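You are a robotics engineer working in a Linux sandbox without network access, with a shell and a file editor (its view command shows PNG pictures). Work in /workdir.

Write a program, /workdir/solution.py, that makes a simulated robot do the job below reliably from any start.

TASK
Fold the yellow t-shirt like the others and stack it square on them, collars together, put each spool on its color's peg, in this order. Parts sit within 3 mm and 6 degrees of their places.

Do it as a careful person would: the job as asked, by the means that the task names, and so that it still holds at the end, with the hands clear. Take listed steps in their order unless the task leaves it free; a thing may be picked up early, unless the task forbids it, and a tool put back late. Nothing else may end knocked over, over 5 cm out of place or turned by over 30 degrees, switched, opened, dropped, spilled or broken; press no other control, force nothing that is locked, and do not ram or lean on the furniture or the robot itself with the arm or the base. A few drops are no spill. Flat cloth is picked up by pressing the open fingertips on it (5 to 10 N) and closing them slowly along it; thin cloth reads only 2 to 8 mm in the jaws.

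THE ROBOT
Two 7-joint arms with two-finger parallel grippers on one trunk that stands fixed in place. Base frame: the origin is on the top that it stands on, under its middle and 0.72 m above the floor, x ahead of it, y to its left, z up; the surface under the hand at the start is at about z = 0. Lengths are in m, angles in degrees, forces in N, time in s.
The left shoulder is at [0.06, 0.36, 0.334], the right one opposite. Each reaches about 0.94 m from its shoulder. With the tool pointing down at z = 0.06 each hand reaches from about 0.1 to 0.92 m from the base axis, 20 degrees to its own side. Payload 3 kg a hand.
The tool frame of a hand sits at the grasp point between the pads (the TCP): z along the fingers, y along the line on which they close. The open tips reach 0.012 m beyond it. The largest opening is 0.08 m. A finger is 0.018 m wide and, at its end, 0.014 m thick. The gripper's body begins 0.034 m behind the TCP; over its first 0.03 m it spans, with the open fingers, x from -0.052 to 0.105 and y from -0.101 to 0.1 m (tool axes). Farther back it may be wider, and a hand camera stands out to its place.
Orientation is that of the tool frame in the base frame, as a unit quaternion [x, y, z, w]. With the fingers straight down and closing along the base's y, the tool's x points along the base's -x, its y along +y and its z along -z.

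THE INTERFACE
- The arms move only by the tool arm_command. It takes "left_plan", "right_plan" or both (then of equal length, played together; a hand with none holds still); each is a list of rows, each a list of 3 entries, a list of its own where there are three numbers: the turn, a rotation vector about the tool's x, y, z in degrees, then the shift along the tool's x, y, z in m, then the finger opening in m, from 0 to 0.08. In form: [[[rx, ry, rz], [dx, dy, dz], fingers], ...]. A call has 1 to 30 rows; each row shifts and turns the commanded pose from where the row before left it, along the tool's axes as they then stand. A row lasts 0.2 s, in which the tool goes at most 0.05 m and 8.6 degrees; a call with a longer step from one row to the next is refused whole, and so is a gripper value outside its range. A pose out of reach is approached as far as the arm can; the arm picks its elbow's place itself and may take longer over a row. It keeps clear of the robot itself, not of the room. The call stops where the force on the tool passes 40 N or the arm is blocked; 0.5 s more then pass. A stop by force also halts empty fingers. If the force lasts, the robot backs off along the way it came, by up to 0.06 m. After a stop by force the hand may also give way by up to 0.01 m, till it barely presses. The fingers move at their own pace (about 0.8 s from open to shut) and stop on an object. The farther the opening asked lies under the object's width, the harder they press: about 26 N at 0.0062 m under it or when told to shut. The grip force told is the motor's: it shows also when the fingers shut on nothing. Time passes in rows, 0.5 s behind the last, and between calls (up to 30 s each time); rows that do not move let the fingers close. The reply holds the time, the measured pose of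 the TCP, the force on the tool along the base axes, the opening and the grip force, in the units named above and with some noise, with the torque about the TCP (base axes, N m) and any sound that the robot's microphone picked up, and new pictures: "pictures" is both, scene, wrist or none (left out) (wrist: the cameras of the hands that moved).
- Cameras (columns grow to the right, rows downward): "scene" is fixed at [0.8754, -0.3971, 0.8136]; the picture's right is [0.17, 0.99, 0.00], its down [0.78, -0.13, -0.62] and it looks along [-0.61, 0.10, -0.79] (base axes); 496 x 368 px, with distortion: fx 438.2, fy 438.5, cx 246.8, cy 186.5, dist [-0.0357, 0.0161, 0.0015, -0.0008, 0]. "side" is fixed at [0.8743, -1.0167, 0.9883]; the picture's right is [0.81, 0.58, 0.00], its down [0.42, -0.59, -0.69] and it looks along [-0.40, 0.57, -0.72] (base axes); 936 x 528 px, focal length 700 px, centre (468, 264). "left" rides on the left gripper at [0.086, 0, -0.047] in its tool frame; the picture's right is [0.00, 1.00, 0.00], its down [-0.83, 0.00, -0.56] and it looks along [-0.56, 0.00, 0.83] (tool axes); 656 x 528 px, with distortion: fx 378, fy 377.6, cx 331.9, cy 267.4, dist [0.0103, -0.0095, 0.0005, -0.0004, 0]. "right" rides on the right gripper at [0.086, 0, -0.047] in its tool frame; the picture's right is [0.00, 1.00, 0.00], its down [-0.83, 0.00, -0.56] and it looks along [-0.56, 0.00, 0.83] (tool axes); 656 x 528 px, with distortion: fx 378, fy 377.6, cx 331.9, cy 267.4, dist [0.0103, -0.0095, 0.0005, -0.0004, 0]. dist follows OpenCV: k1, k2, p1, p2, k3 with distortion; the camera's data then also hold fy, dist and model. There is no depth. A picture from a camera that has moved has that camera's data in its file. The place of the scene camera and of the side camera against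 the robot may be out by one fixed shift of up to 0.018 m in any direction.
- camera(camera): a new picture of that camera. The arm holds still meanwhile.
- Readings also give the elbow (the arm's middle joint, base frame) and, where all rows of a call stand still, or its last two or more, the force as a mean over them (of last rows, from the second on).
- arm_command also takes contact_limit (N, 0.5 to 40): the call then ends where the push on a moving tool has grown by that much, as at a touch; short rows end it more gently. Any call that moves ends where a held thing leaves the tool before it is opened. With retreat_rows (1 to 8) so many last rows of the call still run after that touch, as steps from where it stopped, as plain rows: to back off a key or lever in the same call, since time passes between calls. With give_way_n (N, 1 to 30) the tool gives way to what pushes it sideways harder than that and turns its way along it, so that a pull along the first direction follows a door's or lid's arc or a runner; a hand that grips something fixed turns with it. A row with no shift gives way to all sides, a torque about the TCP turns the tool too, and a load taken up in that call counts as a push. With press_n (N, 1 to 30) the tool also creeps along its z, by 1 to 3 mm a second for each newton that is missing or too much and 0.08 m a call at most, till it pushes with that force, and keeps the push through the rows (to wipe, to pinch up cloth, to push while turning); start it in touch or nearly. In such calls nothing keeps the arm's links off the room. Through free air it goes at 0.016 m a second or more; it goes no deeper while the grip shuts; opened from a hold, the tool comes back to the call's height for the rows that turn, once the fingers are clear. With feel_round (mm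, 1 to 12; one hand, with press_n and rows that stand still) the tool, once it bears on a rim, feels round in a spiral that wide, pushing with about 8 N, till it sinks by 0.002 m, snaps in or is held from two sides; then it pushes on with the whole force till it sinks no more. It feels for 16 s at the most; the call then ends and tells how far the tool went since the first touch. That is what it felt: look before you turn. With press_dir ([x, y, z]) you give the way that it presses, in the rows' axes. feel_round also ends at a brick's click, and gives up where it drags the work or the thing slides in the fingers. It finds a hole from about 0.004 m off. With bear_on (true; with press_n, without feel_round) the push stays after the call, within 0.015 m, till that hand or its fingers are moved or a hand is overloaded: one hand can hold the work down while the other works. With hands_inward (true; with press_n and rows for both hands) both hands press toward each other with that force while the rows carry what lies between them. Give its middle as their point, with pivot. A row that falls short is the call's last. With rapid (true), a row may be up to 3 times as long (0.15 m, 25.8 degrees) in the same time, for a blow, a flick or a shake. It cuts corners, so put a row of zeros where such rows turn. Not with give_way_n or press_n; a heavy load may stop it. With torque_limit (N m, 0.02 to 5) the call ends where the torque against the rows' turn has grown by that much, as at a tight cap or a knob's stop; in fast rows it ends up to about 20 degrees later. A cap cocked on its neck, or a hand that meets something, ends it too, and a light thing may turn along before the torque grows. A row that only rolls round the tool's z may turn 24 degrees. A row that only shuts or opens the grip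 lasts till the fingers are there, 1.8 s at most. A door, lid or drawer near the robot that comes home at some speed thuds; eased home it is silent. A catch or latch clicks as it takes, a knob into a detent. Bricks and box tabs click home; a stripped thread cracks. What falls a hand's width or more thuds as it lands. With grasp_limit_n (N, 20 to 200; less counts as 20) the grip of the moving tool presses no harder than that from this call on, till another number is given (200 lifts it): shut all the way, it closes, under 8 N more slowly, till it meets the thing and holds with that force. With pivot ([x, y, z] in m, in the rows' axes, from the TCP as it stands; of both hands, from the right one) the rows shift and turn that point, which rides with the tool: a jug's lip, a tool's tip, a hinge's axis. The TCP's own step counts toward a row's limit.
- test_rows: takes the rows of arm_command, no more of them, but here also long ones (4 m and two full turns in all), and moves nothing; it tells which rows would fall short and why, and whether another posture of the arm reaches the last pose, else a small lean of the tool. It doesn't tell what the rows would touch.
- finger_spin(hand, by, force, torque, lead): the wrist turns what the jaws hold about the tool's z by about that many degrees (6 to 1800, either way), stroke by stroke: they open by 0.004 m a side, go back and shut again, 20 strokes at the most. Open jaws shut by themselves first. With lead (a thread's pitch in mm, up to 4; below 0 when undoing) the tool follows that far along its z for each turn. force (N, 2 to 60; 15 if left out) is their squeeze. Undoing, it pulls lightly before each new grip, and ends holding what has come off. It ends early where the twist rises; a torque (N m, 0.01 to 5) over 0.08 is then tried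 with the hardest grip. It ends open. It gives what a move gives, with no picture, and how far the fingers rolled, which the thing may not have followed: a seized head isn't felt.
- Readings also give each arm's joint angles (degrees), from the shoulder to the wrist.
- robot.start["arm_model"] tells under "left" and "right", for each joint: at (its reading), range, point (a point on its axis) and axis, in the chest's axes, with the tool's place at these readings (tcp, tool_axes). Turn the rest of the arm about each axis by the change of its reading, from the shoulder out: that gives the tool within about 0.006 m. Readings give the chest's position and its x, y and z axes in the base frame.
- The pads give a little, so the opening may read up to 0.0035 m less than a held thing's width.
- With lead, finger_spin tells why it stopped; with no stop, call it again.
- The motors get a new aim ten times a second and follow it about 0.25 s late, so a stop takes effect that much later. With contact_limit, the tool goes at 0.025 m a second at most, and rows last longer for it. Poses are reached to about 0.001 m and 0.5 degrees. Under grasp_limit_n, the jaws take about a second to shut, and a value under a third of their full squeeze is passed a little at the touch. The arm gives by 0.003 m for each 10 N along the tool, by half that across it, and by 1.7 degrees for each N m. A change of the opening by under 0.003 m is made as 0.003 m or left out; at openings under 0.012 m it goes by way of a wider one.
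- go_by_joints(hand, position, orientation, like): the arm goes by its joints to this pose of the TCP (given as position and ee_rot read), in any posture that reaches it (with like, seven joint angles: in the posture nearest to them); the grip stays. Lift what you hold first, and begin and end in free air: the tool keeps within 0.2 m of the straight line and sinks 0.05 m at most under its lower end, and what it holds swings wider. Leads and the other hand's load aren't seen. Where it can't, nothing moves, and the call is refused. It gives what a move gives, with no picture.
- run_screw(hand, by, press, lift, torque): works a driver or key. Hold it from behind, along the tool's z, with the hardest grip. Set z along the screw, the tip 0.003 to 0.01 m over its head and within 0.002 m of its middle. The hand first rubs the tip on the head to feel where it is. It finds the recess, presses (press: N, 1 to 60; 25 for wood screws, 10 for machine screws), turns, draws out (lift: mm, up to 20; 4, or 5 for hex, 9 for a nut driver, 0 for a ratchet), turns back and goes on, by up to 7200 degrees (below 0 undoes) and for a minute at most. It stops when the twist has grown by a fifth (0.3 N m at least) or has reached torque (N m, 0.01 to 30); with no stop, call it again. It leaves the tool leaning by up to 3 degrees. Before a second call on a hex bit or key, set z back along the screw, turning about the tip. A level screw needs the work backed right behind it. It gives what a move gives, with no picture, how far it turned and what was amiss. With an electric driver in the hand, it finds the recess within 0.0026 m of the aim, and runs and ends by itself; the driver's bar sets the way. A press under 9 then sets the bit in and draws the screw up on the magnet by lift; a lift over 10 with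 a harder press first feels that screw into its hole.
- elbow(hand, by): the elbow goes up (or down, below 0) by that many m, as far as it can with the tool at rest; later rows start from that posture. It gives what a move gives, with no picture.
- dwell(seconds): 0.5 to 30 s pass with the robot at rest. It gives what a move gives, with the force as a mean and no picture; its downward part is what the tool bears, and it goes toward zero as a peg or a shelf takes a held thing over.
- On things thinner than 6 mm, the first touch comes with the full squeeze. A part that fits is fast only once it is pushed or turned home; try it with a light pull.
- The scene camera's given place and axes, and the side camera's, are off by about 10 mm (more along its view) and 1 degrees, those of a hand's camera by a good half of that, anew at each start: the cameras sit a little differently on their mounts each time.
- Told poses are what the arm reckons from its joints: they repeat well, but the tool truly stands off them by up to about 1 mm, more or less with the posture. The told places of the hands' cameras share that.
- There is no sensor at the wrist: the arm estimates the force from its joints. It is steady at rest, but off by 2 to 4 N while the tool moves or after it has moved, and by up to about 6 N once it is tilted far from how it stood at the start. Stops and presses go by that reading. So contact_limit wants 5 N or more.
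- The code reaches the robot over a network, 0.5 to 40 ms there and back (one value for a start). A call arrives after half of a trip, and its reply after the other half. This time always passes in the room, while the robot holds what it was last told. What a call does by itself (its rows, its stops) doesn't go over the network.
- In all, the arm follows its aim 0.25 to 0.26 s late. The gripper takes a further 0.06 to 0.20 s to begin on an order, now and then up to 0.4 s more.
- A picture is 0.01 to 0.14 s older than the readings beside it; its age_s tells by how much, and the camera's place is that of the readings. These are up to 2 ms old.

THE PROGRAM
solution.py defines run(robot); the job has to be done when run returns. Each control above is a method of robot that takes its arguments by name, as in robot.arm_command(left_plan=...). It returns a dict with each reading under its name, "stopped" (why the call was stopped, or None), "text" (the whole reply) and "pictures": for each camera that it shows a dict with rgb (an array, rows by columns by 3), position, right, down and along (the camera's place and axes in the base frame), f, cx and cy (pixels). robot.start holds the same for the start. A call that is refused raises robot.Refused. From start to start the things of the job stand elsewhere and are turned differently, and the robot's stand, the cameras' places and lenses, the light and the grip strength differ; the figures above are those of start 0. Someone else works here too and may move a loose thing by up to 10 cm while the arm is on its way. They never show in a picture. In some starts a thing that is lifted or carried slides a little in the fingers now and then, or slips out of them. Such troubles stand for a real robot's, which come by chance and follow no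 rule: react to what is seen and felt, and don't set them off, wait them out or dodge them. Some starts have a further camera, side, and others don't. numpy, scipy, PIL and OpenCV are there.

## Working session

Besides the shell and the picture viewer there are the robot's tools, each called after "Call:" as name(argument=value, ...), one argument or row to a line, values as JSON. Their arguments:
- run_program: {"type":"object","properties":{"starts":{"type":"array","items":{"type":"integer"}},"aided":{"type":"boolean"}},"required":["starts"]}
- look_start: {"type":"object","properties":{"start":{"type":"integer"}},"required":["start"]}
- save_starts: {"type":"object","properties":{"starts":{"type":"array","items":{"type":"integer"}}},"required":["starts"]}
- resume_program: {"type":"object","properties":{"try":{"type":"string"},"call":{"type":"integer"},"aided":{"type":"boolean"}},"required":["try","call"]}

Start 0 reads:
clock: 0.0
left_position: [0.4841, -0.0279, 0.3137]
left_ee_rot: [-0.001, 1.0, 0.0, -0.001]
left_ft_force: [0.0, 0.0, 0.0]
left_ft_torque: [0.0, 0.0, 0.0]
left_finger_gap: 0.08
left_grip_force: 0.0
left_joint angles: [38.0, 5.6, 4.6, 114.3, -0.5, 60.2, 42.8]
left_elbow: [0.145, 0.2851, 0.6401]
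right_position: [0.399, -0.5214, 0.2912]
right_ee_rot: [0.0, 1.0, 0.0, 0.0]
right_ft_force: [0.0, 0.0, 0.0]
right_ft_torque: [0.0, 0.0, 0.0]
right_finger_gap: 0.08
right_grip_force: 0.0
right_joint angles: [-27.0, -27.7, 1.5, 152.9, 0.9, 54.8, -26.2]
right_elbow: [-0.0048, -0.3241, 0.652]
chest position: [0.0001, 0.0002, 0.334]
chest axes: [[1.0, 0.0004, 0.0], [-0.0004, 1.0, 0.0], [0.0, 0.0, 1.0]]
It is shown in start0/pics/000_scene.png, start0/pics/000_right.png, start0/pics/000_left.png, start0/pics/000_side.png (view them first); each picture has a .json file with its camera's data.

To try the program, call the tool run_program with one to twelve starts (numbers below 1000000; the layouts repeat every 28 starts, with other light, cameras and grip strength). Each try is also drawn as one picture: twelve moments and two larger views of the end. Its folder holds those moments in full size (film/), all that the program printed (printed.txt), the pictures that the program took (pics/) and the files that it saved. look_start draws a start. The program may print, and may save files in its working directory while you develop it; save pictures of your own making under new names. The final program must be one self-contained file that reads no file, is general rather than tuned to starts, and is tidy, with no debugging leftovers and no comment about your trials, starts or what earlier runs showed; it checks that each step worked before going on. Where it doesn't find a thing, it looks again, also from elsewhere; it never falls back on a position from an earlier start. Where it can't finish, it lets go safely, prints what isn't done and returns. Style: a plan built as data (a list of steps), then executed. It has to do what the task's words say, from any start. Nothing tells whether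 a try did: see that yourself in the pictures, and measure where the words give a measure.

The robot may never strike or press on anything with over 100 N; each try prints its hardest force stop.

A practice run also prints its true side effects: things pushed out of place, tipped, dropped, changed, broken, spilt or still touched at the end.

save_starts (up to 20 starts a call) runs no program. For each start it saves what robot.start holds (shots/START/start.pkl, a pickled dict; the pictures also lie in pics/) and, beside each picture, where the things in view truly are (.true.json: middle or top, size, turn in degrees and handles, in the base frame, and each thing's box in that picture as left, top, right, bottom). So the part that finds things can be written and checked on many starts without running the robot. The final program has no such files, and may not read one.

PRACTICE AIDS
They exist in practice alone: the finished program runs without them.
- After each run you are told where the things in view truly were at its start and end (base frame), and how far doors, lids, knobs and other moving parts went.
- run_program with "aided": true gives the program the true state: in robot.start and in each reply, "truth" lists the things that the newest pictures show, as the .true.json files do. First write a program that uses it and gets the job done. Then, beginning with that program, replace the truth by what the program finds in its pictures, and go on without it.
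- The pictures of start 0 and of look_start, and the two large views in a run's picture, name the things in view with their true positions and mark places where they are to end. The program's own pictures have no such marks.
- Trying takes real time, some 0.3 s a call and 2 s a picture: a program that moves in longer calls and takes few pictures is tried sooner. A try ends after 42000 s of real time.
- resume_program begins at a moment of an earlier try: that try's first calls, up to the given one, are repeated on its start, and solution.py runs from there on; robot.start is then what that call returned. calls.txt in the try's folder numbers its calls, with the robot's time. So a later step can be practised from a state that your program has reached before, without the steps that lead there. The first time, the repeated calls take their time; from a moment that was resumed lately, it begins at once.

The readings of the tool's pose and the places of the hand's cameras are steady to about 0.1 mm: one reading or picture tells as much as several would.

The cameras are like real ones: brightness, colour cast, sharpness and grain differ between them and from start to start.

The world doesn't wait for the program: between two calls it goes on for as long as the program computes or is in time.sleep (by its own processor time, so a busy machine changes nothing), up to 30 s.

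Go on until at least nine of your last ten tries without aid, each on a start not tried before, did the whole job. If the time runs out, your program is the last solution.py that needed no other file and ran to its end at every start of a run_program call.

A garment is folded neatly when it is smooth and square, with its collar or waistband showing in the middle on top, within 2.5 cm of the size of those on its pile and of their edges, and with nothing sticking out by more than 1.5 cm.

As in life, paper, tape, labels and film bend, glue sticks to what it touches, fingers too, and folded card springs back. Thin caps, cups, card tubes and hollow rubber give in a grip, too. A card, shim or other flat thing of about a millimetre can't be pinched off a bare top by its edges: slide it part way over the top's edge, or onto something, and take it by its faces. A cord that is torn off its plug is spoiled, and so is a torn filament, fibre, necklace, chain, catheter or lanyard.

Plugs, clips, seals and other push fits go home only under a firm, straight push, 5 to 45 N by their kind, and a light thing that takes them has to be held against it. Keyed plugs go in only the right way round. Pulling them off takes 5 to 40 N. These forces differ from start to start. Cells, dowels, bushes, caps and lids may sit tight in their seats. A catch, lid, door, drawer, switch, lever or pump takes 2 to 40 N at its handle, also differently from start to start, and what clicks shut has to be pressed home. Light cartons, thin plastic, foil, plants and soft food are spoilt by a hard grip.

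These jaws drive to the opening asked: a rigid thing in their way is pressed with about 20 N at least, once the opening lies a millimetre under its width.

```bash
cd /workdir; ls -laR . | head -50; cat start0/pics/*.json; nproc; free -g; python3 -c "import cv2, scipy, numpy; print(cv2.__version__, scipy.__version__, numpy.__version__)"
```

```text
.:
total 16
drwxr-xr-x  4 agent agent 4096 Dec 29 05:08 .
drwxr-xr-x 22 root  root  4096 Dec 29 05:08 ..
drwxr-xr-x  2 agent agent 4096 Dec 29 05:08 pics
drwxr-xr-x  3 agent agent 4096 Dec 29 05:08 start0

./pics:
total 8
drwxr-xr-x 2 agent agent 4096 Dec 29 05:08 .
drwxr-xr-x 4 agent agent 4096 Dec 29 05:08 ..

./start0:
total 12
drwxr-xr-x 3 agent agent 4096 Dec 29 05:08 .
drwxr-xr-x 4 agent agent 4096 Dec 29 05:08 ..
drwxr-xr-x 2 agent agent 4096 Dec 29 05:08 pics

./start0/pics:
total 2068
drwxr-xr-x 2 agent agent   4096 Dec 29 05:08 .
drwxr-xr-x 3 agent agent   4096 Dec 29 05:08 ..
-rw-r--r-- 1 agent agent    275 Jan  1  1970 000_left.json
-rw-r--r-- 1 agent agent 494464 Jan  1  1970 000_left.png
-rw-r--r-- 1 agent agent    275 Jan  1  1970 000_right.json
-rw-r--r-- 1 agent agent 443120 Jan  1  1970 000_right.png
-rw-r--r-- 1 agent agent    277 Jan  1  1970 000_scene.json
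-rw-r--r-- 1 agent agent 307317 Jan  1  1970 000_scene.png
-rw-r--r-- 1 agent agent    198 Jan  1  1970 000_side.json
-rw-r--r-- 1 agent agent 836938 Jan  1  1970 000_side.png
{"position": [0.3981, -0.0283, 0.3608], "right": [-0.001, 1.0, -0.0002], "down": [0.8275, 0.0009, 0.5616], "along": [0.5616, 0.0004, -0.8275], "f": 378.0, "cx": 331.9, "cy": 267.4, "fy": 377.6, "dist": [0.0103, -0.0095, 0.0005, -0.0004, 0], "model": "radial", "age_s": 0.047}{"position": [0.314, -0.5211, 0.3395], "right": [-0.0006, 1.0, -0.0001], "down": [0.8269, 0.0005, 0.5624], "along": [0.5624, 0.0003, -0.8269], "f": 378.0, "cx": 331.9, "cy": 267.4, "fy": 377.6, "dist": [0.0103, -0.0095, 0.0005, -0.0004, 0], "model": "radial", "age_s": 0.022}{"position": [0.8754, -0.3971, 0.8136], "right": [0.1679, 0.9858, 0.0], "down": [0.7753, -0.1321, -0.6177], "along": [-0.6089, 0.1037, -0.7864], "f": 438.2, "cx": 246.8, "cy": 186.5, "fy": 438.5, "dist": [-0.0357, 0.0161, 0.0015, -0.0008, 0], "model": "radial", "age_s": 0.037}{"position": [0.8743, -1.0167, 0.9883], "right": [0.8142, 0.5806, 0.0], "down": [0.4177, -0.5857, -0.6946], "along": [-0.4033, 0.5655, -0.7194], "f": 700.0, "cx": 468.0, "cy": 264.0, "age_s": 0.026}2
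               total        used        free      shared  buff/cache   available
Mem:               3           0           3           0           0           3
Swap:              0           0           0
4.12.0 1.16.1 2.3.5
```

View /workdir/start0/pics/000_scene.png

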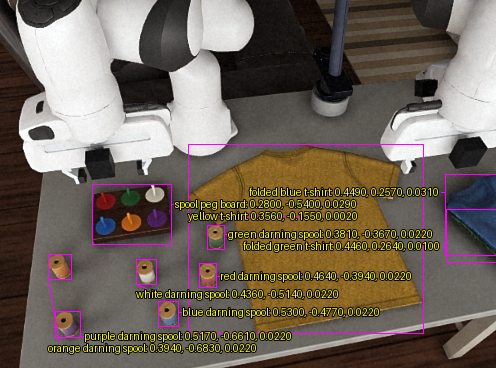

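View /workdir/start0/pics/000_side.png

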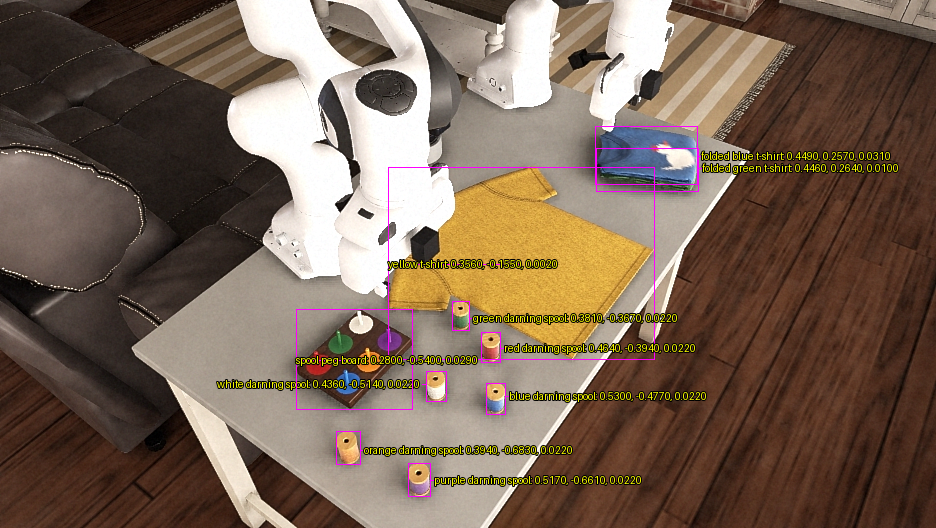

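View /workdir/start0/pics/000_left.png

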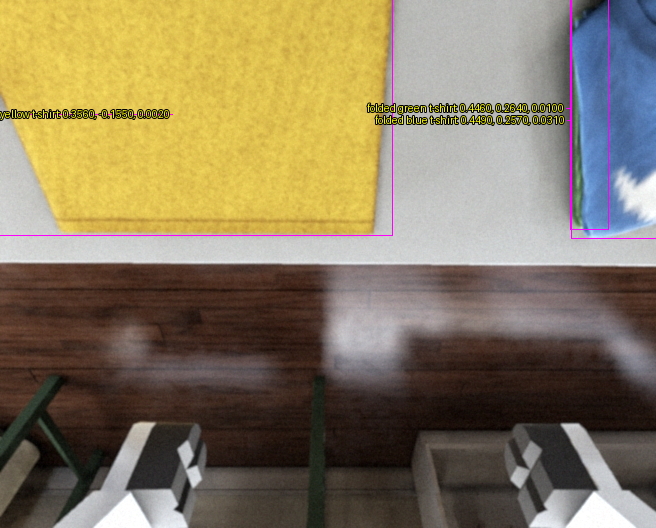

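View /workdir/start0/pics/000_right.png

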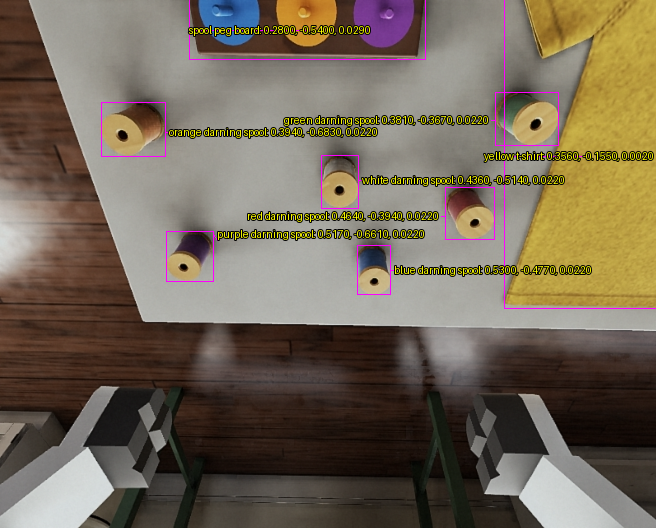

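Call:
save_starts(
  starts=[0,1,2,3,4,5,6,7,8,9,10,11,12,13,14,15,16,17,18,19],
)

```text
shots/0: start.pkl, pics/000_scene.true.json, pics/000_right.true.json, pics/000_left.true.json, pics/000_side.true.json
shots/1: start.pkl, pics/000_scene.true.json, pics/000_right.true.json, pics/000_left.true.json, pics/000_side.true.json
shots/2: start.pkl, pics/000_scene.true.json, pics/000_right.true.json, pics/000_left.true.json, pics/000_side.true.json
shots/3: start.pkl, pics/000_scene.true.json, pics/000_right.true.json, pics/000_left.true.json, pics/000_side.true.json
shots/4: start.pkl, pics/000_scene.true.json, pics/000_right.true.json, pics/000_left.true.json, pics/000_side.true.json
shots/5: start.pkl, pics/000_scene.true.json, pics/000_right.true.json, pics/000_left.true.json, pics/000_side.true.json
shots/6: start.pkl, pics/000_scene.true.json, pics/000_right.true.json, pics/000_left.true.json, pics/000_side.true.json
shots/7: start.pkl, pics/000_scene.true.json, pics/000_right.true.json, pics/000_left.true.json, pics/000_side.true.json
shots/8: start.pkl, pics/000_scene.true.json, pics/000_right.true.json, pics/000_left.true.json, pics/000_side.true.json
shots/9: start.pkl, pics/000_scene.true.json, pics/000_right.true.json, pics/000_left.true.json, pics/000_side.true.json
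shots/10: start.pkl, pics/000_scene.true.json, pics/000_right.true.json, pics/000_left.true.json, pics/000_side.true.json
shots/11: start.pkl, pics/000_scene.true.json, pics/000_right.true.json, pics/000_left.true.json, pics/000_side.true.json
shots/12: start.pkl, pics/000_scene.true.json, pics/000_right.true.json, pics/000_left.true.json, pics/000_side.true.json
shots/13: start.pkl, pics/000_scene.true.json, pics/000_right.true.json, pics/000_left.true.json, pics/000_side.true.json
shots/14: start.pkl, pics/000_scene.true.json, pics/000_right.true.json, pics/000_left.true.json, pics/000_side.true.json
shots/15: start.pkl, pics/000_scene.true.json, pics/000_right.true.json, pics/000_left.true.json, pics/000_side.true.json
shots/16: start.pkl, pics/000_scene.true.json, pics/000_right.true.json, pics/000_left.true.json, pics/000_side.true.json
shots/17: start.pkl, pics/000_scene.true.json, pics/000_right.true.json, pics/000_left.true.json, pics/000_side.true.json
shots/18: start.pkl, pics/000_scene.true.json, pics/000_right.true.json, pics/000_left.true.json, pics/000_side.true.json
shots/19: start.pkl, pics/000_scene.true.json, pics/000_right.true.json, pics/000_left.true.json, pics/000_side.true.json
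```

```bash
cd /workdir; ls -la shots/0 shots/0/pics; cat shots/0/pics/000_scene.true.json; echo; python3 -c "
import pickle
s=pickle.load(open('shots/0/start.pkl','rb'))
for k,v in s.items():
    if k=='pictures':
        for c,p in v.items():
            print(c,{a:(b if a!='rgb' else b.shape) for a,b in p.items()})
    else: print(k,v)
"
```

```text
shots/0:
total 4032
drwxr-xr-x  3 agent agent    4096 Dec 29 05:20 .
drwxr-xr-x 22 agent agent    4096 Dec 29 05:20 ..
drwxr-xr-x  2 agent agent    4096 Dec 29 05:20 pics
-rw-r--r--  1 agent agent 4113777 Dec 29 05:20 start.pkl

shots/0/pics:
total 2128
drwxr-xr-x 2 agent agent   4096 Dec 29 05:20 .
drwxr-xr-x 3 agent agent   4096 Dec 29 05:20 ..
-rw-r--r-- 1 agent agent    275 Jan  1  1970 000_left.json
-rw-r--r-- 1 agent agent 531301 Jan  1  1970 000_left.png
-rw-r--r-- 1 agent agent   1808 Jan  1  1970 000_left.true.json
-rw-r--r-- 1 agent agent    275 Jan  1  1970 000_right.json
-rw-r--r-- 1 agent agent 446093 Jan  1  1970 000_right.png
-rw-r--r-- 1 agent agent   1953 Jan  1  1970 000_right.true.json
-rw-r--r-- 1 agent agent    277 Jan  1  1970 000_scene.json
-rw-r--r-- 1 agent agent 306654 Jan  1  1970 000_scene.png
-rw-r--r-- 1 agent agent   2010 Jan  1  1970 000_scene.true.json
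-rw-r--r-- 1 agent agent    198 Jan  1  1970 000_side.json
-rw-r--r-- 1 agent agent 849554 Jan  1  1970 000_side.png
-rw-r--r-- 1 agent agent   2015 Jan  1  1970 000_side.true.json
{"time_s": 0.0, "things": [{"name": "yellow t-shirt", "centre": [0.356, -0.155, 0.002], "corners": [[0.241, 0.097, 0.003], [0.241, -0.407, 0.003], [0.588, -0.321, 0.002], [0.587, 0.012, 0.002]], "top_z": 0.008, "own_corners": [[0.587, 0.012, 0.002], [0.588, -0.321, 0.002], [0.241, -0.407, 0.003], [0.241, 0.097, 0.003]], "lies_open": 1.0, "neck": [0.153, -0.155, 0.002], "box": [188, 144, 423, 333]}, {"name": "red darning spool", "centre": [0.464, -0.394, 0.022], "size": [0.031, 0.031, 0.044], "yaw": 51.0, "tilt": 0, "foot_top_z": [0.0, 0.044], "box": [199, 263, 216, 287]}, {"name": "green darning spool", "centre": [0.381, -0.367, 0.022], "size": [0.031, 0.031, 0.044], "yaw": 131.0, "tilt": 0, "foot_top_z": [0.0, 0.044], "box": [207, 225, 224, 249]}, {"name": "white darning spool", "centre": [0.436, -0.514, 0.022], "size": [0.031, 0.031, 0.044], "yaw": 121.0, "tilt": 0, "foot_top_z": [0.0, 0.044], "box": [136, 259, 156, 284]}, {"name": "blue darning spool", "centre": [0.53, -0.477, 0.022], "size": [0.031, 0.031, 0.044], "yaw": -44.0, "tilt": 0, "foot_top_z": [0.0, 0.044], "box": [158, 301, 178, 326]}, {"name": "orange darning spool", "centre": [0.394, -0.683, 0.022], "size": [0.031, 0.031, 0.044], "yaw": -78.0, "tilt": 0, "foot_top_z": [0.0, 0.044], "box": [48, 254, 71, 279]}, {"name": "purple darning spool", "centre": [0.517, -0.661, 0.022], "size": [0.031, 0.031, 0.044], "yaw": -88.0, "tilt": 0, "foot_top_z": [0.0, 0.044], "box": [55, 311, 80, 337]}, {"name": "spool peg board", "centre": [0.28, -0.54, 0.029], "size": [0.164, 0.122, 0.057], "yaw": 90.0, "tilt": 0, "foot_top_z": [0.0, 0.057], "box":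 [92, 184, 171, 244]}, {"name": "folded blue t-shirt", "centre": [0.449, 0.257, 0.031], "size": [0.189, 0.229, 0.021], "yaw": 111.0, "tilt": 0, "foot_top_z": [0.021, 0.042], "box": [445, 174, 500, 255]}, {"name": "folded green t-shirt", "centre": [0.446, 0.264, 0.01], "size": [0.189, 0.229, 0.021], "yaw": 109.0, "tilt": 0, "foot_top_z": [-0.002, 0.022], "box": [446, 209, 500, 262]}]}
stopped None
text clock: 0.0
left_position: [0.4841, -0.0279, 0.3137]
left_ee_rot: [-0.001, 1.0, 0.0, -0.001]
left_ft_force: [0.0, 0.0, 0.0]
left_ft_torque: [0.0, 0.0, 0.0]
left_finger_gap: 0.08
left_grip_force: 0.0
left_joint angles: [38.0, 5.6, 4.6, 114.3, -0.5, 60.2, 42.8]
left_elbow: [0.145, 0.2851, 0.6401]
right_position: [0.399, -0.5214, 0.2912]
right_ee_rot: [0.0, 1.0, 0.0, 0.0]
right_ft_force: [0.0, 0.0, 0.0]
right_ft_torque: [0.0, 0.0, 0.0]
right_finger_gap: 0.08
right_grip_force: 0.0
right_joint angles: [-27.0, -27.7, 1.5, 152.9, 0.9, 54.8, -26.2]
right_elbow: [-0.0048, -0.3241, 0.652]
chest position: [0.0001, 0.0002, 0.334]
chest axes: [[1.0, 0.0004, 0.0], [-0.0004, 1.0, 0.0], [0.0, 0.0, 1.0]]
clock 0.0
left_position [0.4841, -0.0279, 0.3137]
left_ee_rot [-0.001, 1.0, 0.0, -0.001]
left_ft_force [0.0, 0.0, 0.0]
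left_ft_torque [0.0, 0.0, 0.0]
left_finger_gap 0.08
left_grip_force 0.0
left_joint angles [38.0, 5.6, 4.6, 114.3, -0.5, 60.2, 42.8]
left_elbow [0.145, 0.2851, 0.6401]
right_position [0.399, -0.5214, 0.2912]
right_ee_rot [0.0, 1.0, 0.0, 0.0]
right_ft_force [0.0, 0.0, 0.0]
right_ft_torque [0.0, 0.0, 0.0]
right_finger_gap 0.08
right_grip_force 0.0
right_joint angles [-27.0, -27.7, 1.5, 152.9, 0.9, 54.8, -26.2]
right_elbow [-0.0048, -0.3241, 0.652]
chest position [0.0001, 0.0002, 0.334]
chest axes [[1.0, 0.0004, 0.0], [-0.0004, 1.0, 0.0], [0.0, 0.0, 1.0]]
scene {'position': array([ 0.8754, -0.3971,  0.8136]), 'right': array([0.1679, 0.9858, 0.    ]), 'down': array([ 0.7753, -0.1321, -0.6177]), 'along': array([-0.6089,  0.1037, -0.7864]), 'f': 438.2, 'cx': 246.8, 'cy': 186.5, 'fy': 438.5, 'dist': array([-0.0357,  0.0161,  0.0015, -0.0008,  0.    ]), 'model': 'radial', 'age_s': 0.037, 'rgb': (368, 496, 3)}
right {'position': array([ 0.314 , -0.5211,  0.3395]), 'right': array([-6.e-04,  1.e+00, -1.e-04]), 'down': array([8.269e-01, 5.000e-04, 5.624e-01]), 'along': array([ 5.624e-01,  3.000e-04, -8.269e-01]), 'f': 378.0, 'cx': 331.9, 'cy': 267.4, 'fy': 377.6, 'dist': array([ 0.0103, -0.0095,  0.0005, -0.0004,  0.    ]), 'model': 'radial', 'age_s': 0.022, 'rgb': (528, 656, 3)}
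left {'position': array([ 0.3981, -0.0283,  0.3608]), 'right': array([-1.e-03,  1.e+00, -2.e-04]), 'down': array([0.8275, 0.0009, 0.5616]), 'along': array([ 5.616e-01,  4.000e-04, -8.275e-01]), 'f': 378.0, 'cx': 331.9, 'cy': 267.4, 'fy': 377.6, 'dist': array([ 0.0103, -0.0095,  0.0005, -0.0004,  0.    ]), 'model': 'radial', 'age_s': 0.047, 'rgb': (528, 656, 3)}
side {'position': array([ 0.8743, -1.0167,  0.9883]), 'right': array([0.8142, 0.5806, 0.    ]), 'down': array([ 0.4177, -0.5857, -0.6946]), 'along': array([-0.4033,  0.5655, -0.7194]), 'f': 700.0, 'cx': 468.0, 'cy': 264.0, 'age_s': 0.026, 'rgb': (528, 936, 3)}
arm_model {'left': {'at': [37.97, 5.61, 4.61, 114.26, -0.48, 60.21, 42.84], 'range': [[-164.0, 164.0], [-99.0, 99.0], [-164.0, 164.0], [6.0, 174.0], [-164.0, 164.0], [-33.0, 179.0], [-209.0, 119.0]], 'point': [[0.06, 0.36, 0.0], [0.06, 0.36, 0.0], [0.0844, 0.341, 0.3145], [0.1448, 0.2854, 0.3065], [0.4197, 0.0317, 0.1869], [0.4197, 0.0317, 0.1869], [0.4842, -0.0281, 0.0798]], 'axis': [[0.0, 0.0, -1.0], [0.6153, 0.7883, 0.0], [-0.0771, 0.0602, -0.9952], [0.6763, 0.7366, -0.0079], [-0.6362, 0.5895, 0.4978], [0.6794, 0.7337, -0.0005], [0.0011, -0.0003, 1.0]], 'slides': [False, False, False, False, False, False, False], 'tcp': [0.484, -0.028, -0.0202], 'tool_axes': [[-1.0, -0.0006, 0.0011], [-0.0006, 1.0, 0.0003], [-0.0011, 0.0003, -1.0]]}, 'right': {'at': [-27.04, -27.74, 1.54, 152.91, 0.88, 54.84, -26.2], 'range': [[-164.0, 164.0], [-99.0, 99.0], [-164.0, 164.0], [6.0, 174.0], [-164.0, 164.0], [-33.0, 179.0], [-209.0, 119.0]], 'point': [[0.06, -0.36, 0.0], [0.06, -0.36, 0.0], [-0.071, -0.2931, 0.2797], [-0.005, -0.3243, 0.3181], [0.3199, -0.4827, 0.1643], [0.3199, -0.4827, 0.1643], [0.3988, -0.5215, 0.0573]], 'axis': [[0.0, 0.0, 1.0], [0.4547, 0.8907, 0.0], [-0.4146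, 0.2117, 0.885], [0.4334, 0.9011, -0.0125], [0.7335, -0.3607, -0.5761], [0.4413, 0.8974, 0.0], [-0.0002, 0.0001, -1.0]], 'slides': [False, False, False, False, False, False, False], 'tcp': [0.3988, -0.5215, -0.0427], 'tool_axes': [[-1.0, -0.0002, 0.0002], [-0.0002, 1.0, 0.0001], [-0.0002, 0.0001, -1.0]]}}
```

```bash
cd /workdir; cat > truth.py <<'E'
import json,glob,sys
def truth(s):
    d={}
    for f in glob.glob(f'/workdir/shots/{s}/pics/*.true.json'):
        for t in json.load(open(f))['things']:
            d[t['name']]=t
    return d
if __name__=='__main__':
    import pickle
    for s in map(int,sys.argv[1:]):
        d=truth(s)
        st=pickle.load(open(f'/workdir/shots/{s}/start.pkl','rb'))
        print('---',s,list(st['pictures']),st['left_position'],st['right_position'],st['chest position'],st['pictures']['scene']['position'])
        for n,t in d.items():
            if 'corners' in t: print('  ',n,t['centre'],t['own_corners'],t['neck'])
            else: print('  ',n,t['centre'],t.get('size'),t.get('yaw'))
E
python3 truth.py 0 1 2 3 4 5 6 7 8 9 10 11
python3 -c "
from PIL import Image
for k in range(2):
    W=Image.new('RGB',(496*4,368*3))
    for i in range(12):
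        s=k*12+i
        try: W.paste(Image.open(f'shots/{s}/pics/000_scene.png').resize((496,368)),((i%4)*496,(i//4)*368))
        except Exception as e: pass
    W.save(f'pics/m{k}.png')
"
```

```text
--- 0 ['scene', 'right', 'left', 'side'] [0.4841, -0.0279, 0.3137] [0.399, -0.5214, 0.2912] [0.0001, 0.0002, 0.334] [ 0.8754 -0.3971  0.8136]
   yellow t-shirt [0.356, -0.155, 0.002] [[0.587, 0.012, 0.002], [0.588, -0.321, 0.002], [0.241, -0.407, 0.003], [0.241, 0.097, 0.003]] [0.153, -0.155, 0.002]
   red darning spool [0.464, -0.394, 0.022] [0.031, 0.031, 0.044] 51.0
   green darning spool [0.381, -0.367, 0.022] [0.031, 0.031, 0.044] 131.0
   white darning spool [0.436, -0.514, 0.022] [0.031, 0.031, 0.044] 121.0
   blue darning spool [0.53, -0.477, 0.022] [0.031, 0.031, 0.044] -44.0
   orange darning spool [0.394, -0.683, 0.022] [0.031, 0.031, 0.044] -78.0
   purple darning spool [0.517, -0.661, 0.022] [0.031, 0.031, 0.044] -88.0
   spool peg board [0.28, -0.54, 0.029] [0.164, 0.122, 0.057] 90.0
   folded blue t-shirt [0.449, 0.257, 0.031] [0.189, 0.229, 0.021] 111.0
   folded green t-shirt [0.446, 0.264, 0.01] [0.189, 0.229, 0.021] 109.0
--- 1 ['scene', 'right', 'left', 'side'] [0.5502, -0.1064, 0.3431] [0.4146, -0.5039, 0.3022] [0.0001, 0.0002, 0.3341] [ 1.2608 -0.1727  0.9162]
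   yellow t-shirt [0.356, -0.055, 0.002] [[0.587, 0.112, 0.002], [0.588, -0.221, 0.002], [0.241, -0.307, 0.003], [0.241, 0.197, 0.003]] [0.153, -0.055, 0.002]
   red darning spool [0.383, -0.364, 0.022] [0.031, 0.031, 0.044] 115.0
   green darning spool [0.455, -0.48, 0.022] [0.031, 0.031, 0.044] -65.0
   white darning spool [0.54, -0.314, 0.022] [0.031, 0.031, 0.044] -90.0
   blue darning spool [0.477, -0.255, 0.022] [0.031, 0.031, 0.044] 69.0
   orange darning spool [0.529, -0.548, 0.022] [0.031, 0.031, 0.044] -21.0
   purple darning spool [0.566, -0.41, 0.022] [0.031, 0.031, 0.044] -144.0
   spool peg board [0.28, -0.44, 0.029] [0.164, 0.122, 0.057] 90.0
--- 2 ['scene', 'right', 'left', 'side'] [0.5957, -0.0273, 0.297] [0.4454, -0.4706, 0.3526] [-0.0, -0.0001, 0.334] [ 0.1766 -0.7699  0.8107]
   yellow t-shirt [0.356, -0.105, 0.002] [[0.587, 0.062, 0.002], [0.588, -0.271, 0.002], [0.241, -0.357, 0.003], [0.241, 0.147, 0.003]] [0.153, -0.105, 0.002]
   red darning spool [0.378, -0.332, 0.022] [0.031, 0.031, 0.044] 78.0
   green darning spool [0.38, -0.545, 0.022] [0.031, 0.031, 0.044] -74.0
   white darning spool [0.469, -0.354, 0.022] [0.031, 0.031, 0.044] 131.0
   blue darning spool [0.448, -0.455, 0.022] [0.031, 0.031, 0.044] 10.0
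   orange darning spool [0.409, -0.394, 0.022] [0.031, 0.031, 0.044] -118.0
   purple darning spool [0.421, -0.599, 0.022] [0.031, 0.031, 0.044] -20.0
   spool peg board [0.28, -0.49, 0.029] [0.164, 0.122, 0.057] 90.0
   folded blue t-shirt [0.431, 0.284, 0.031] [0.189, 0.229, 0.021] 113.0
--- 3 ['scene', 'right', 'left', 'side'] [0.5539, -0.0777, 0.3234] [0.4328, -0.5009, 0.3523] [-0.0, 0.0003, 0.3339] [0.9098 0.1975 0.5828]
   yellow t-shirt [0.356, -0.055, 0.002] [[0.587, 0.112, 0.002], [0.588, -0.221, 0.002], [0.241, -0.307, 0.003], [0.241, 0.197, 0.003]] [0.153, -0.055, 0.002]
   red darning spool [0.47, -0.419, 0.022] [0.031, 0.031, 0.044] 114.0
   green darning spool [0.554, -0.365, 0.022] [0.031, 0.031, 0.044] 23.0
   white darning spool [0.39, -0.553, 0.022] [0.031, 0.031, 0.044] -169.0
   blue darning spool [0.414, -0.479, 0.022] [0.031, 0.031, 0.044] -99.0
   orange darning spool [0.431, -0.349, 0.022] [0.031, 0.031, 0.044] -119.0
   purple darning spool [0.58, -0.475, 0.022] [0.031, 0.031, 0.044] 50.0
   spool peg board [0.28, -0.44, 0.029] [0.164, 0.122, 0.057] 90.0
--- 4 ['scene', 'right', 'left', 'side'] [0.4844, -0.0283, 0.3157] [0.4558, -0.4938, 0.2779] [0.0001, 0.0, 0.3338] [-0.1072 -0.7034  0.6886]
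   yellow t-shirt [0.356, -0.055, 0.002] [[0.587, 0.112, 0.002], [0.588, -0.221, 0.002], [0.241, -0.307, 0.003], [0.241, 0.197, 0.003]] [0.153, -0.055, 0.002]
   red darning spool [0.297, -0.572, 0.022] [0.031, 0.031, 0.044] -10.0
   green darning spool [0.414, -0.278, 0.022] [0.031, 0.031, 0.044] -115.0
   white darning spool [0.458, -0.509, 0.022] [0.031, 0.031, 0.044] -118.0
   blue darning spool [0.414, -0.39, 0.022] [0.031, 0.031, 0.044] -59.0
   orange darning spool [0.388, -0.496, 0.022] [0.031, 0.031, 0.044] -176.0
   purple darning spool [0.583, -0.278, 0.022] [0.031, 0.031, 0.044] -47.0
   spool peg board [0.28, -0.44, 0.029] [0.164, 0.122, 0.057] 90.0
--- 5 ['scene', 'right', 'left', 'side'] [0.5188, -0.0998, 0.2574] [0.4218, -0.5237, 0.3523] [-0.0, -0.0003, 0.334] [ 0.954  -0.5144  0.6561]
   yellow t-shirt [0.356, -0.055, 0.002] [[0.587, 0.112, 0.002], [0.588, -0.221, 0.002], [0.241, -0.307, 0.003], [0.241, 0.197, 0.003]] [0.153, -0.055, 0.002]
   red darning spool [0.582, -0.36, 0.022] [0.031, 0.031, 0.044] -160.0
   green darning spool [0.494, -0.487, 0.022] [0.031, 0.031, 0.044] -3.0
   white darning spool [0.466, -0.373, 0.022] [0.031, 0.031, 0.044] -101.0
   blue darning spool [0.398, -0.324, 0.022] [0.031, 0.031, 0.044] 62.0
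   orange darning spool [0.425, -0.447, 0.022] [0.031, 0.031, 0.044] -74.0
   purple darning spool [0.559, -0.502, 0.022] [0.031, 0.031, 0.044] -155.0
   spool peg board [0.28, -0.44, 0.029] [0.164, 0.122, 0.057] 90.0
   folded blue t-shirt [0.467, 0.276, 0.031] [0.189, 0.229, 0.021] 90.0
--- 6 ['scene', 'right', 'left', 'side'] [0.5622, -0.0533, 0.2747] [0.3692, -0.5159, 0.3164] [-0.0001, -0.0001, 0.3339] [ 0.8395 -0.5632  0.7182]
   yellow t-shirt [0.356, -0.055, 0.002] [[0.587, 0.112, 0.002], [0.588, -0.221, 0.002], [0.241, -0.307, 0.003], [0.241, 0.197, 0.003]] [0.153, -0.055, 0.002]
   red darning spool [0.575, -0.46, 0.022] [0.031, 0.031, 0.044] -130.0
   green darning spool [0.458, -0.45, 0.022] [0.031, 0.031, 0.044] -130.0
   white darning spool [0.422, -0.385, 0.022] [0.031, 0.031, 0.044] 105.0
   blue darning spool [0.539, -0.327, 0.022] [0.031, 0.031, 0.044] -28.0
   orange darning spool [0.371, -0.312, 0.022] [0.031, 0.031, 0.044] 102.0
   purple darning spool [0.428, -0.515, 0.022] [0.031, 0.031, 0.044] -59.0
   spool peg board [0.28, -0.44, 0.029] [0.164, 0.122, 0.057] 90.0
--- 7 ['scene', 'right', 'left', 'side'] [0.5895, -0.006, 0.3128] [0.3276, -0.4891, 0.2863] [0.0001, 0.0001, 0.334] [ 1.0747 -0.5999  0.9582]
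   yellow t-shirt [0.356, -0.055, 0.002] [[0.587, 0.112, 0.002], [0.588, -0.221, 0.002], [0.241, -0.307, 0.003], [0.241, 0.197, 0.003]] [0.153, -0.055, 0.002]
   red darning spool [0.484, -0.45, 0.022] [0.031, 0.031, 0.044] -91.0
   green darning spool [0.412, -0.264, 0.022] [0.031, 0.031, 0.044] -41.0
   white darning spool [0.421, -0.439, 0.022] [0.031, 0.031, 0.044] -98.0
   blue darning spool [0.547, -0.445, 0.022] [0.031, 0.031, 0.044] 169.0
   orange darning spool [0.468, -0.344, 0.022] [0.031, 0.031, 0.044] -42.0
   purple darning spool [0.365, -0.324, 0.022] [0.031, 0.031, 0.044] 84.0
   spool peg board [0.28, -0.44, 0.029] [0.164, 0.122, 0.057] 90.0
--- 8 ['scene', 'right', 'left', 'side'] [0.6117, -0.0241, 0.2512] [0.378, -0.456, 0.3003] [-0.0001, -0.0, 0.334] [ 0.8104 -0.684   0.687 ]
   yellow t-shirt [0.356, -0.055, 0.002] [[0.587, 0.112, 0.002], [0.588, -0.221, 0.002], [0.241, -0.307, 0.003], [0.241, 0.197, 0.003]] [0.153, -0.055, 0.002]
   red darning spool [0.563, -0.355, 0.022] [0.031, 0.031, 0.044] -3.0
   green darning spool [0.479, -0.426, 0.022] [0.031, 0.031, 0.044] 96.0
   white darning spool [0.377, -0.51, 0.022] [0.031, 0.031, 0.044] -76.0
   blue darning spool [0.43, -0.557, 0.022] [0.031, 0.031, 0.044] -84.0
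   orange darning spool [0.394, -0.35, 0.022] [0.031, 0.031, 0.044] 27.0
   purple darning spool [0.435, -0.262, 0.022] [0.031, 0.031, 0.044] 29.0
   spool peg board [0.28, -0.44, 0.029] [0.164, 0.122, 0.057] 90.0
   folded blue t-shirt [0.47, 0.285, 0.031] [0.189, 0.229, 0.021] 96.0
   folded green t-shirt [0.468, 0.289, 0.01] [0.189, 0.229, 0.021] 94.0
--- 9 ['scene', 'right', 'left', 'side'] [0.5552, -0.0538, 0.3068] [0.3607, -0.459, 0.35] [0.0001, -0.0001, 0.3339] [ 0.8312 -0.6467  0.7023]
   yellow t-shirt [0.356, -0.055, 0.002] [[0.587, 0.112, 0.002], [0.588, -0.221, 0.002], [0.241, -0.307, 0.003], [0.241, 0.197, 0.003]] [0.153, -0.055, 0.002]
   red darning spool [0.532, -0.457, 0.022] [0.031, 0.031, 0.044] 122.0
   green darning spool [0.439, -0.272, 0.022] [0.031, 0.031, 0.044] 99.0
   white darning spool [0.406, -0.59, 0.022] [0.031, 0.031, 0.044] 104.0
   blue darning spool [0.431, -0.38, 0.022] [0.031, 0.031, 0.044] 109.0
   orange darning spool [0.428, -0.437, 0.022] [0.031, 0.031, 0.044] 84.0
   purple darning spool [0.552, -0.337, 0.022] [0.031, 0.031, 0.044] -178.0
   spool peg board [0.28, -0.44, 0.029] [0.164, 0.122, 0.057] 90.0
--- 10 ['scene', 'right', 'left', 'side'] [0.4846, -0.0265, 0.3342] [0.4513, -0.4711, 0.3357] [-0.0001, 0.0002, 0.334] [ 0.2524 -0.9256  0.6238]
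   yellow t-shirt [0.356, -0.055, 0.002] [[0.587, 0.112, 0.002], [0.588, -0.221, 0.002], [0.241, -0.307, 0.003], [0.241, 0.197, 0.003]] [0.153, -0.055, 0.002]
   red darning spool [0.448, -0.442, 0.022] [0.031, 0.031, 0.044] -24.0
   green darning spool [0.548, -0.3, 0.022] [0.031, 0.031, 0.044] 120.0
   white darning spool [0.405, -0.566, 0.022] [0.031, 0.031, 0.044] -76.0
   blue darning spool [0.542, -0.496, 0.022] [0.031, 0.031, 0.044] 80.0
   orange darning spool [0.431, -0.345, 0.022] [0.031, 0.031, 0.044] -178.0
   purple darning spool [0.574, -0.422, 0.022] [0.031, 0.031, 0.044] -70.0
   spool peg board [0.28, -0.44, 0.029] [0.164, 0.122, 0.057] 90.0
--- 11 ['scene', 'right', 'left', 'side'] [0.577, -0.1118, 0.2666] [0.3469, -0.4404, 0.2891] [0.0001, -0.0001, 0.3339] [ 0.6897 -0.6378  0.8031]
   yellow t-shirt [0.356, -0.055, 0.002] [[0.587, 0.112, 0.002], [0.588, -0.221, 0.002], [0.241, -0.307, 0.003], [0.241, 0.197, 0.003]] [0.153, -0.055, 0.002]
   red darning spool [0.533, -0.512, 0.022] [0.031, 0.031, 0.044] 157.0
   green darning spool [0.453, -0.437, 0.022] [0.031, 0.031, 0.044] -174.0
   white darning spool [0.396, -0.436, 0.022] [0.031, 0.031, 0.044] -58.0
   blue darning spool [0.542, -0.345, 0.022] [0.031, 0.031, 0.044] -69.0
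   orange darning spool [0.506, -0.435, 0.022] [0.031, 0.031, 0.044] 170.0
   purple darning spool [0.348, -0.568, 0.022] [0.031, 0.031, 0.044] 56.0
   spool peg board [0.28, -0.44, 0.029] [0.164, 0.122, 0.057] 90.0
```

View /workdir/pics/m0.png

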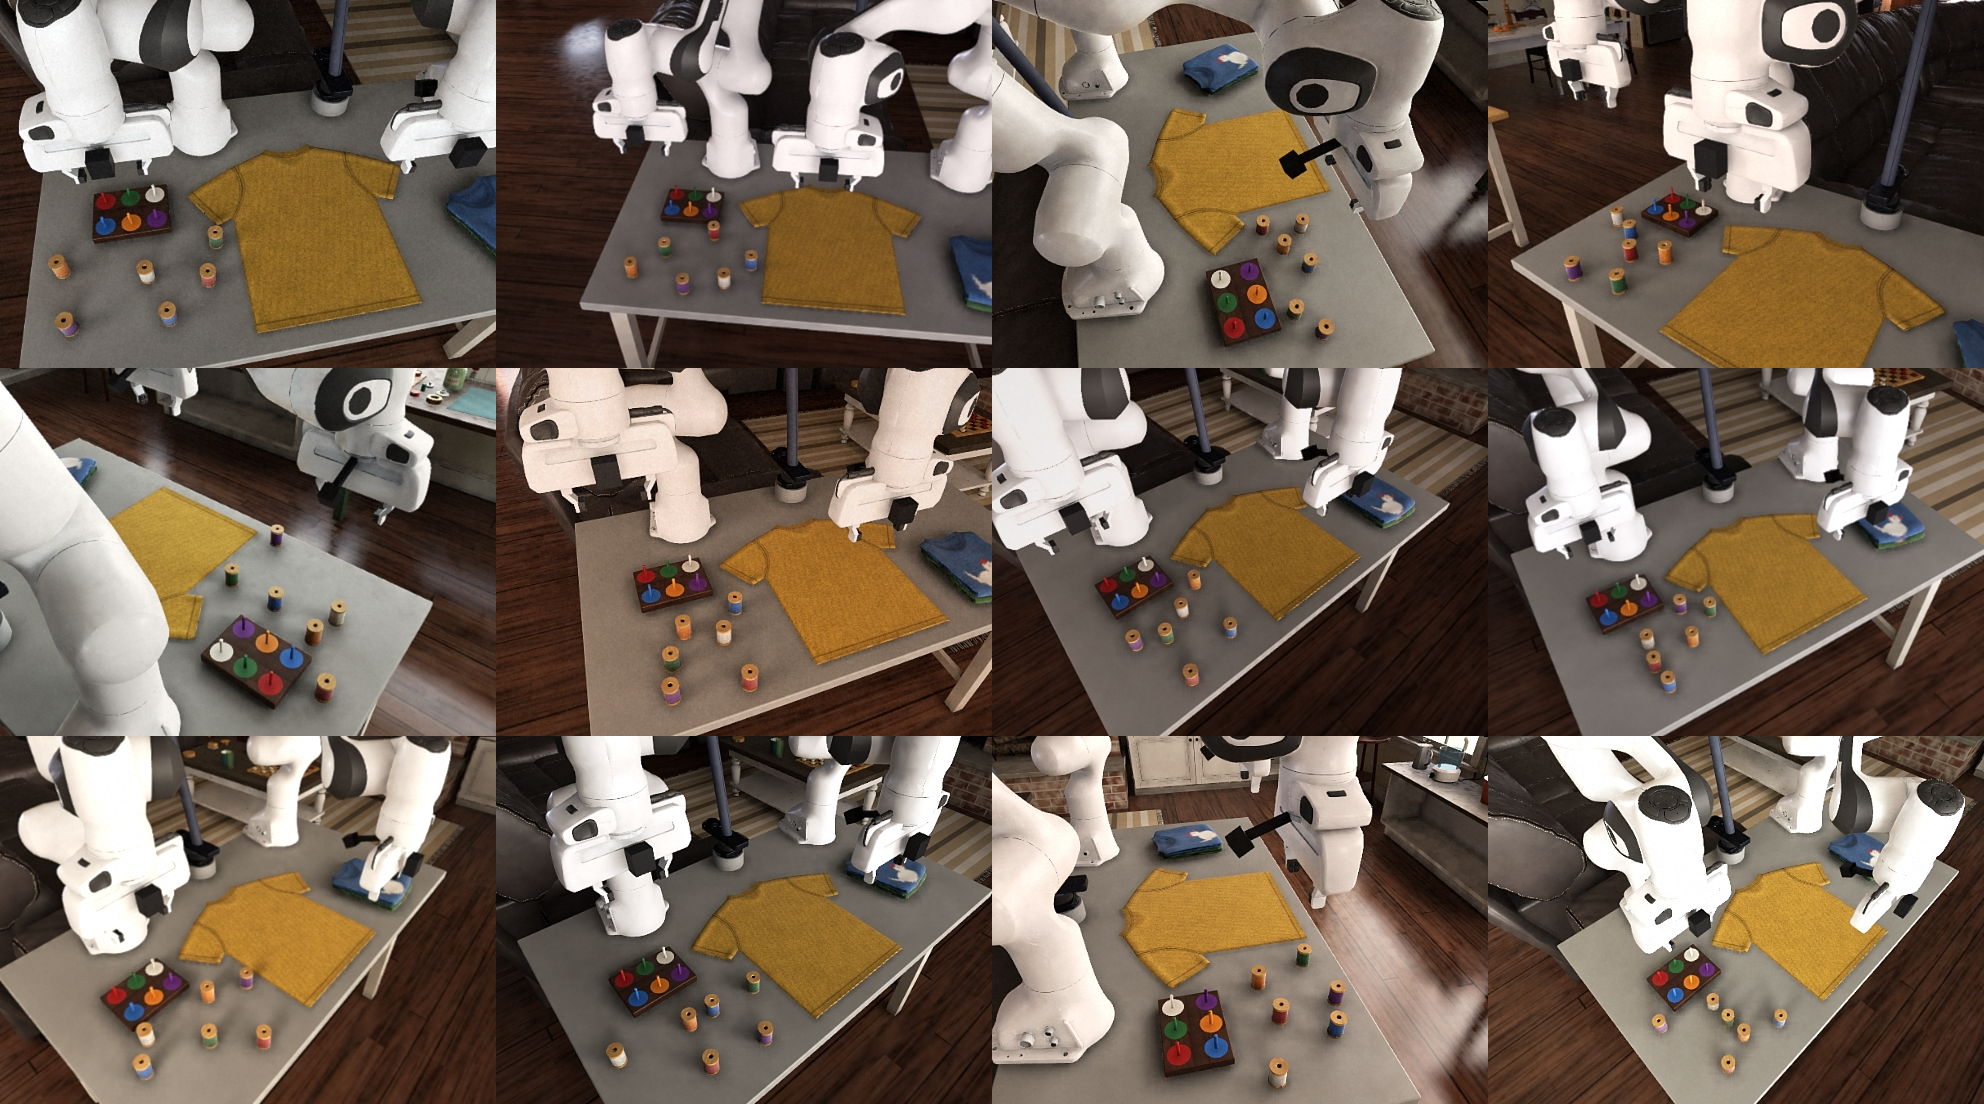

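Call:
save_starts(
  starts=[20,21,22,23,24,25,26,27,28,29,30,31],
)

```text
shots/20: start.pkl, pics/000_scene.true.json, pics/000_right.true.json, pics/000_left.true.json, pics/000_side.true.json
shots/21: start.pkl, pics/000_scene.true.json, pics/000_right.true.json, pics/000_left.true.json, pics/000_side.true.json
shots/22: start.pkl, pics/000_scene.true.json, pics/000_right.true.json, pics/000_left.true.json, pics/000_side.true.json
shots/23: start.pkl, pics/000_scene.true.json, pics/000_right.true.json, pics/000_left.true.json, pics/000_side.true.json
shots/24: start.pkl, pics/000_scene.true.json, pics/000_right.true.json, pics/000_left.true.json, pics/000_side.true.json
shots/25: start.pkl, pics/000_scene.true.json, pics/000_right.true.json, pics/000_left.true.json, pics/000_side.true.json
shots/26: start.pkl, pics/000_scene.true.json, pics/000_right.true.json, pics/000_left.true.json, pics/000_side.true.json
shots/27: start.pkl, pics/000_scene.true.json, pics/000_right.true.json, pics/000_left.true.json, pics/000_side.true.json
shots/28: start.pkl, pics/000_scene.true.json, pics/000_right.true.json, pics/000_left.true.json, pics/000_side.true.json
shots/29: start.pkl, pics/000_scene.true.json, pics/000_right.true.json, pics/000_left.true.json, pics/000_side.true.json
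shots/30: start.pkl, pics/000_scene.true.json, pics/000_right.true.json, pics/000_left.true.json, pics/000_side.true.json
shots/31: start.pkl, pics/000_scene.true.json, pics/000_right.true.json, pics/000_left.true.json, pics/000_side.true.json
```

```bash
cd /workdir; python3 - <<'E'
from truth import truth
import pickle
for s in range(32):
    d=truth(s)
    st=pickle.load(open(f'/workdir/shots/{s}/start.pkl','rb'))
    y=d['yellow t-shirt']
    print(s,len(st['pictures']),y['centre'],y['neck'],[ (k.split()[1],v['centre'],v['yaw']) for k,v in d.items() if k.startswith('folded')], d.get('spool peg board',{}).get('centre'),d.get('spool peg board',{}).get('yaw'), sum('darning' in k for k in d), [k for k in d if 'darning' not in k and 'shirt' not in k and 'board' not in k])
E
python3 -c "
from PIL import Image
W=Image.new('RGB',(496*4,368*4))
for i in range(16):
    s=12+i
    W.paste(Image.open(f'shots/{s}/pics/000_scene.png').resize((496,368)),((i%4)*496,(i//4)*368))
W.save(f'pics/m1.png')
"
```

```text
0 4 [0.356, -0.155, 0.002] [0.153, -0.155, 0.002] [('blue', [0.449, 0.257, 0.031], 111.0), ('green', [0.446, 0.264, 0.01], 109.0)] [0.28, -0.54, 0.029] 90.0 6 []
1 4 [0.356, -0.055, 0.002] [0.153, -0.055, 0.002] [] [0.28, -0.44, 0.029] 90.0 6 []
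2 4 [0.356, -0.105, 0.002] [0.153, -0.105, 0.002] [('blue', [0.431, 0.284, 0.031], 113.0)] [0.28, -0.49, 0.029] 90.0 6 []
3 4 [0.356, -0.055, 0.002] [0.153, -0.055, 0.002] [] [0.28, -0.44, 0.029] 90.0 6 []
4 4 [0.356, -0.055, 0.002] [0.153, -0.055, 0.002] [] [0.28, -0.44, 0.029] 90.0 6 []
5 4 [0.356, -0.055, 0.002] [0.153, -0.055, 0.002] [('blue', [0.467, 0.276, 0.031], 90.0)] [0.28, -0.44, 0.029] 90.0 6 []
6 4 [0.356, -0.055, 0.002] [0.153, -0.055, 0.002] [] [0.28, -0.44, 0.029] 90.0 6 []
7 4 [0.356, -0.055, 0.002] [0.153, -0.055, 0.002] [] [0.28, -0.44, 0.029] 90.0 6 []
8 4 [0.356, -0.055, 0.002] [0.153, -0.055, 0.002] [('blue', [0.47, 0.285, 0.031], 96.0), ('green', [0.468, 0.289, 0.01], 94.0)] [0.28, -0.44, 0.029] 90.0 6 []
9 4 [0.356, -0.055, 0.002] [0.153, -0.055, 0.002] [] [0.28, -0.44, 0.029] 90.0 6 []
10 4 [0.356, -0.055, 0.002] [0.153, -0.055, 0.002] [] [0.28, -0.44, 0.029] 90.0 6 []
11 4 [0.356, -0.055, 0.002] [0.153, -0.055, 0.002] [] [0.28, -0.44, 0.029] 90.0 6 []
12 4 [0.356, -0.055, 0.002] [0.153, -0.055, 0.002] [] [0.28, -0.44, 0.029] 90.0 6 []
13 4 [0.356, -0.155, 0.002] [0.153, -0.155, 0.002] [] [0.28, -0.54, 0.029] 90.0 6 []
14 4 [0.356, -0.055, 0.002] [0.153, -0.055, 0.002] [] [0.28, -0.44, 0.029] 90.0 6 []
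15 4 [0.356, -0.155, 0.002] [0.153, -0.155, 0.002] [('blue', [0.46, 0.248, 0.031], 101.0)] [0.28, -0.54, 0.029] 90.0 6 []
16 4 [0.356, -0.055, 0.002] [0.153, -0.055, 0.002] [] [0.28, -0.44, 0.029] 90.0 6 []
17 4 [0.356, -0.055, 0.002] [0.153, -0.055, 0.002] [] [0.28, -0.44, 0.029] 90.0 6 []
18 4 [0.356, -0.155, 0.002] [0.153, -0.155, 0.002] [] [0.28, -0.54, 0.029] 90.0 6 []
19 4 [0.356, -0.155, 0.002] [0.153, -0.155, 0.002] [] [0.28, -0.54, 0.029] 90.0 6 []
20 4 [0.356, -0.055, 0.002] [0.153, -0.055, 0.002] [] [0.28, -0.44, 0.029] 90.0 6 []
21 4 [0.356, -0.155, 0.002] [0.153, -0.155, 0.002] [] [0.28, -0.54, 0.029] 90.0 6 []
22 4 [0.356, -0.055, 0.002] [0.153, -0.055, 0.002] [] [0.28, -0.44, 0.029] 90.0 6 []
23 4 [0.356, -0.155, 0.002] [0.153, -0.155, 0.002] [] [0.28, -0.54, 0.029] 90.0 6 []
24 4 [0.356, -0.055, 0.002] [0.153, -0.055, 0.002] [] [0.28, -0.44, 0.029] 90.0 6 []
25 4 [0.356, -0.155, 0.002] [0.153, -0.155, 0.002] [] [0.28, -0.54, 0.029] 90.0 6 []
26 4 [0.356, -0.055, 0.002] [0.153, -0.055, 0.002] [] [0.28, -0.44, 0.029] 90.0 6 []
27 4 [0.356, -0.055, 0.002] [0.153, -0.055, 0.002] [] [0.28, -0.44, 0.029] 90.0 6 []
28 4 [0.356, -0.155, 0.002] [0.153, -0.155, 0.002] [] [0.28, -0.54, 0.029] 90.0 6 []
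29 4 [0.356, -0.055, 0.002] [0.153, -0.055, 0.002] [] [0.28, -0.44, 0.029] 90.0 6 []
30 4 [0.356, -0.105, 0.002] [0.153, -0.105, 0.002] [('blue', [0.431, 0.284, 0.031], 113.0), ('green', [0.429, 0.292, 0.01], 110.0)] [0.28, -0.49, 0.029] 90.0 6 []
31 4 [0.356, -0.055, 0.002] [0.153, -0.055, 0.002] [] [0.28, -0.44, 0.029] 90.0 6 []
```

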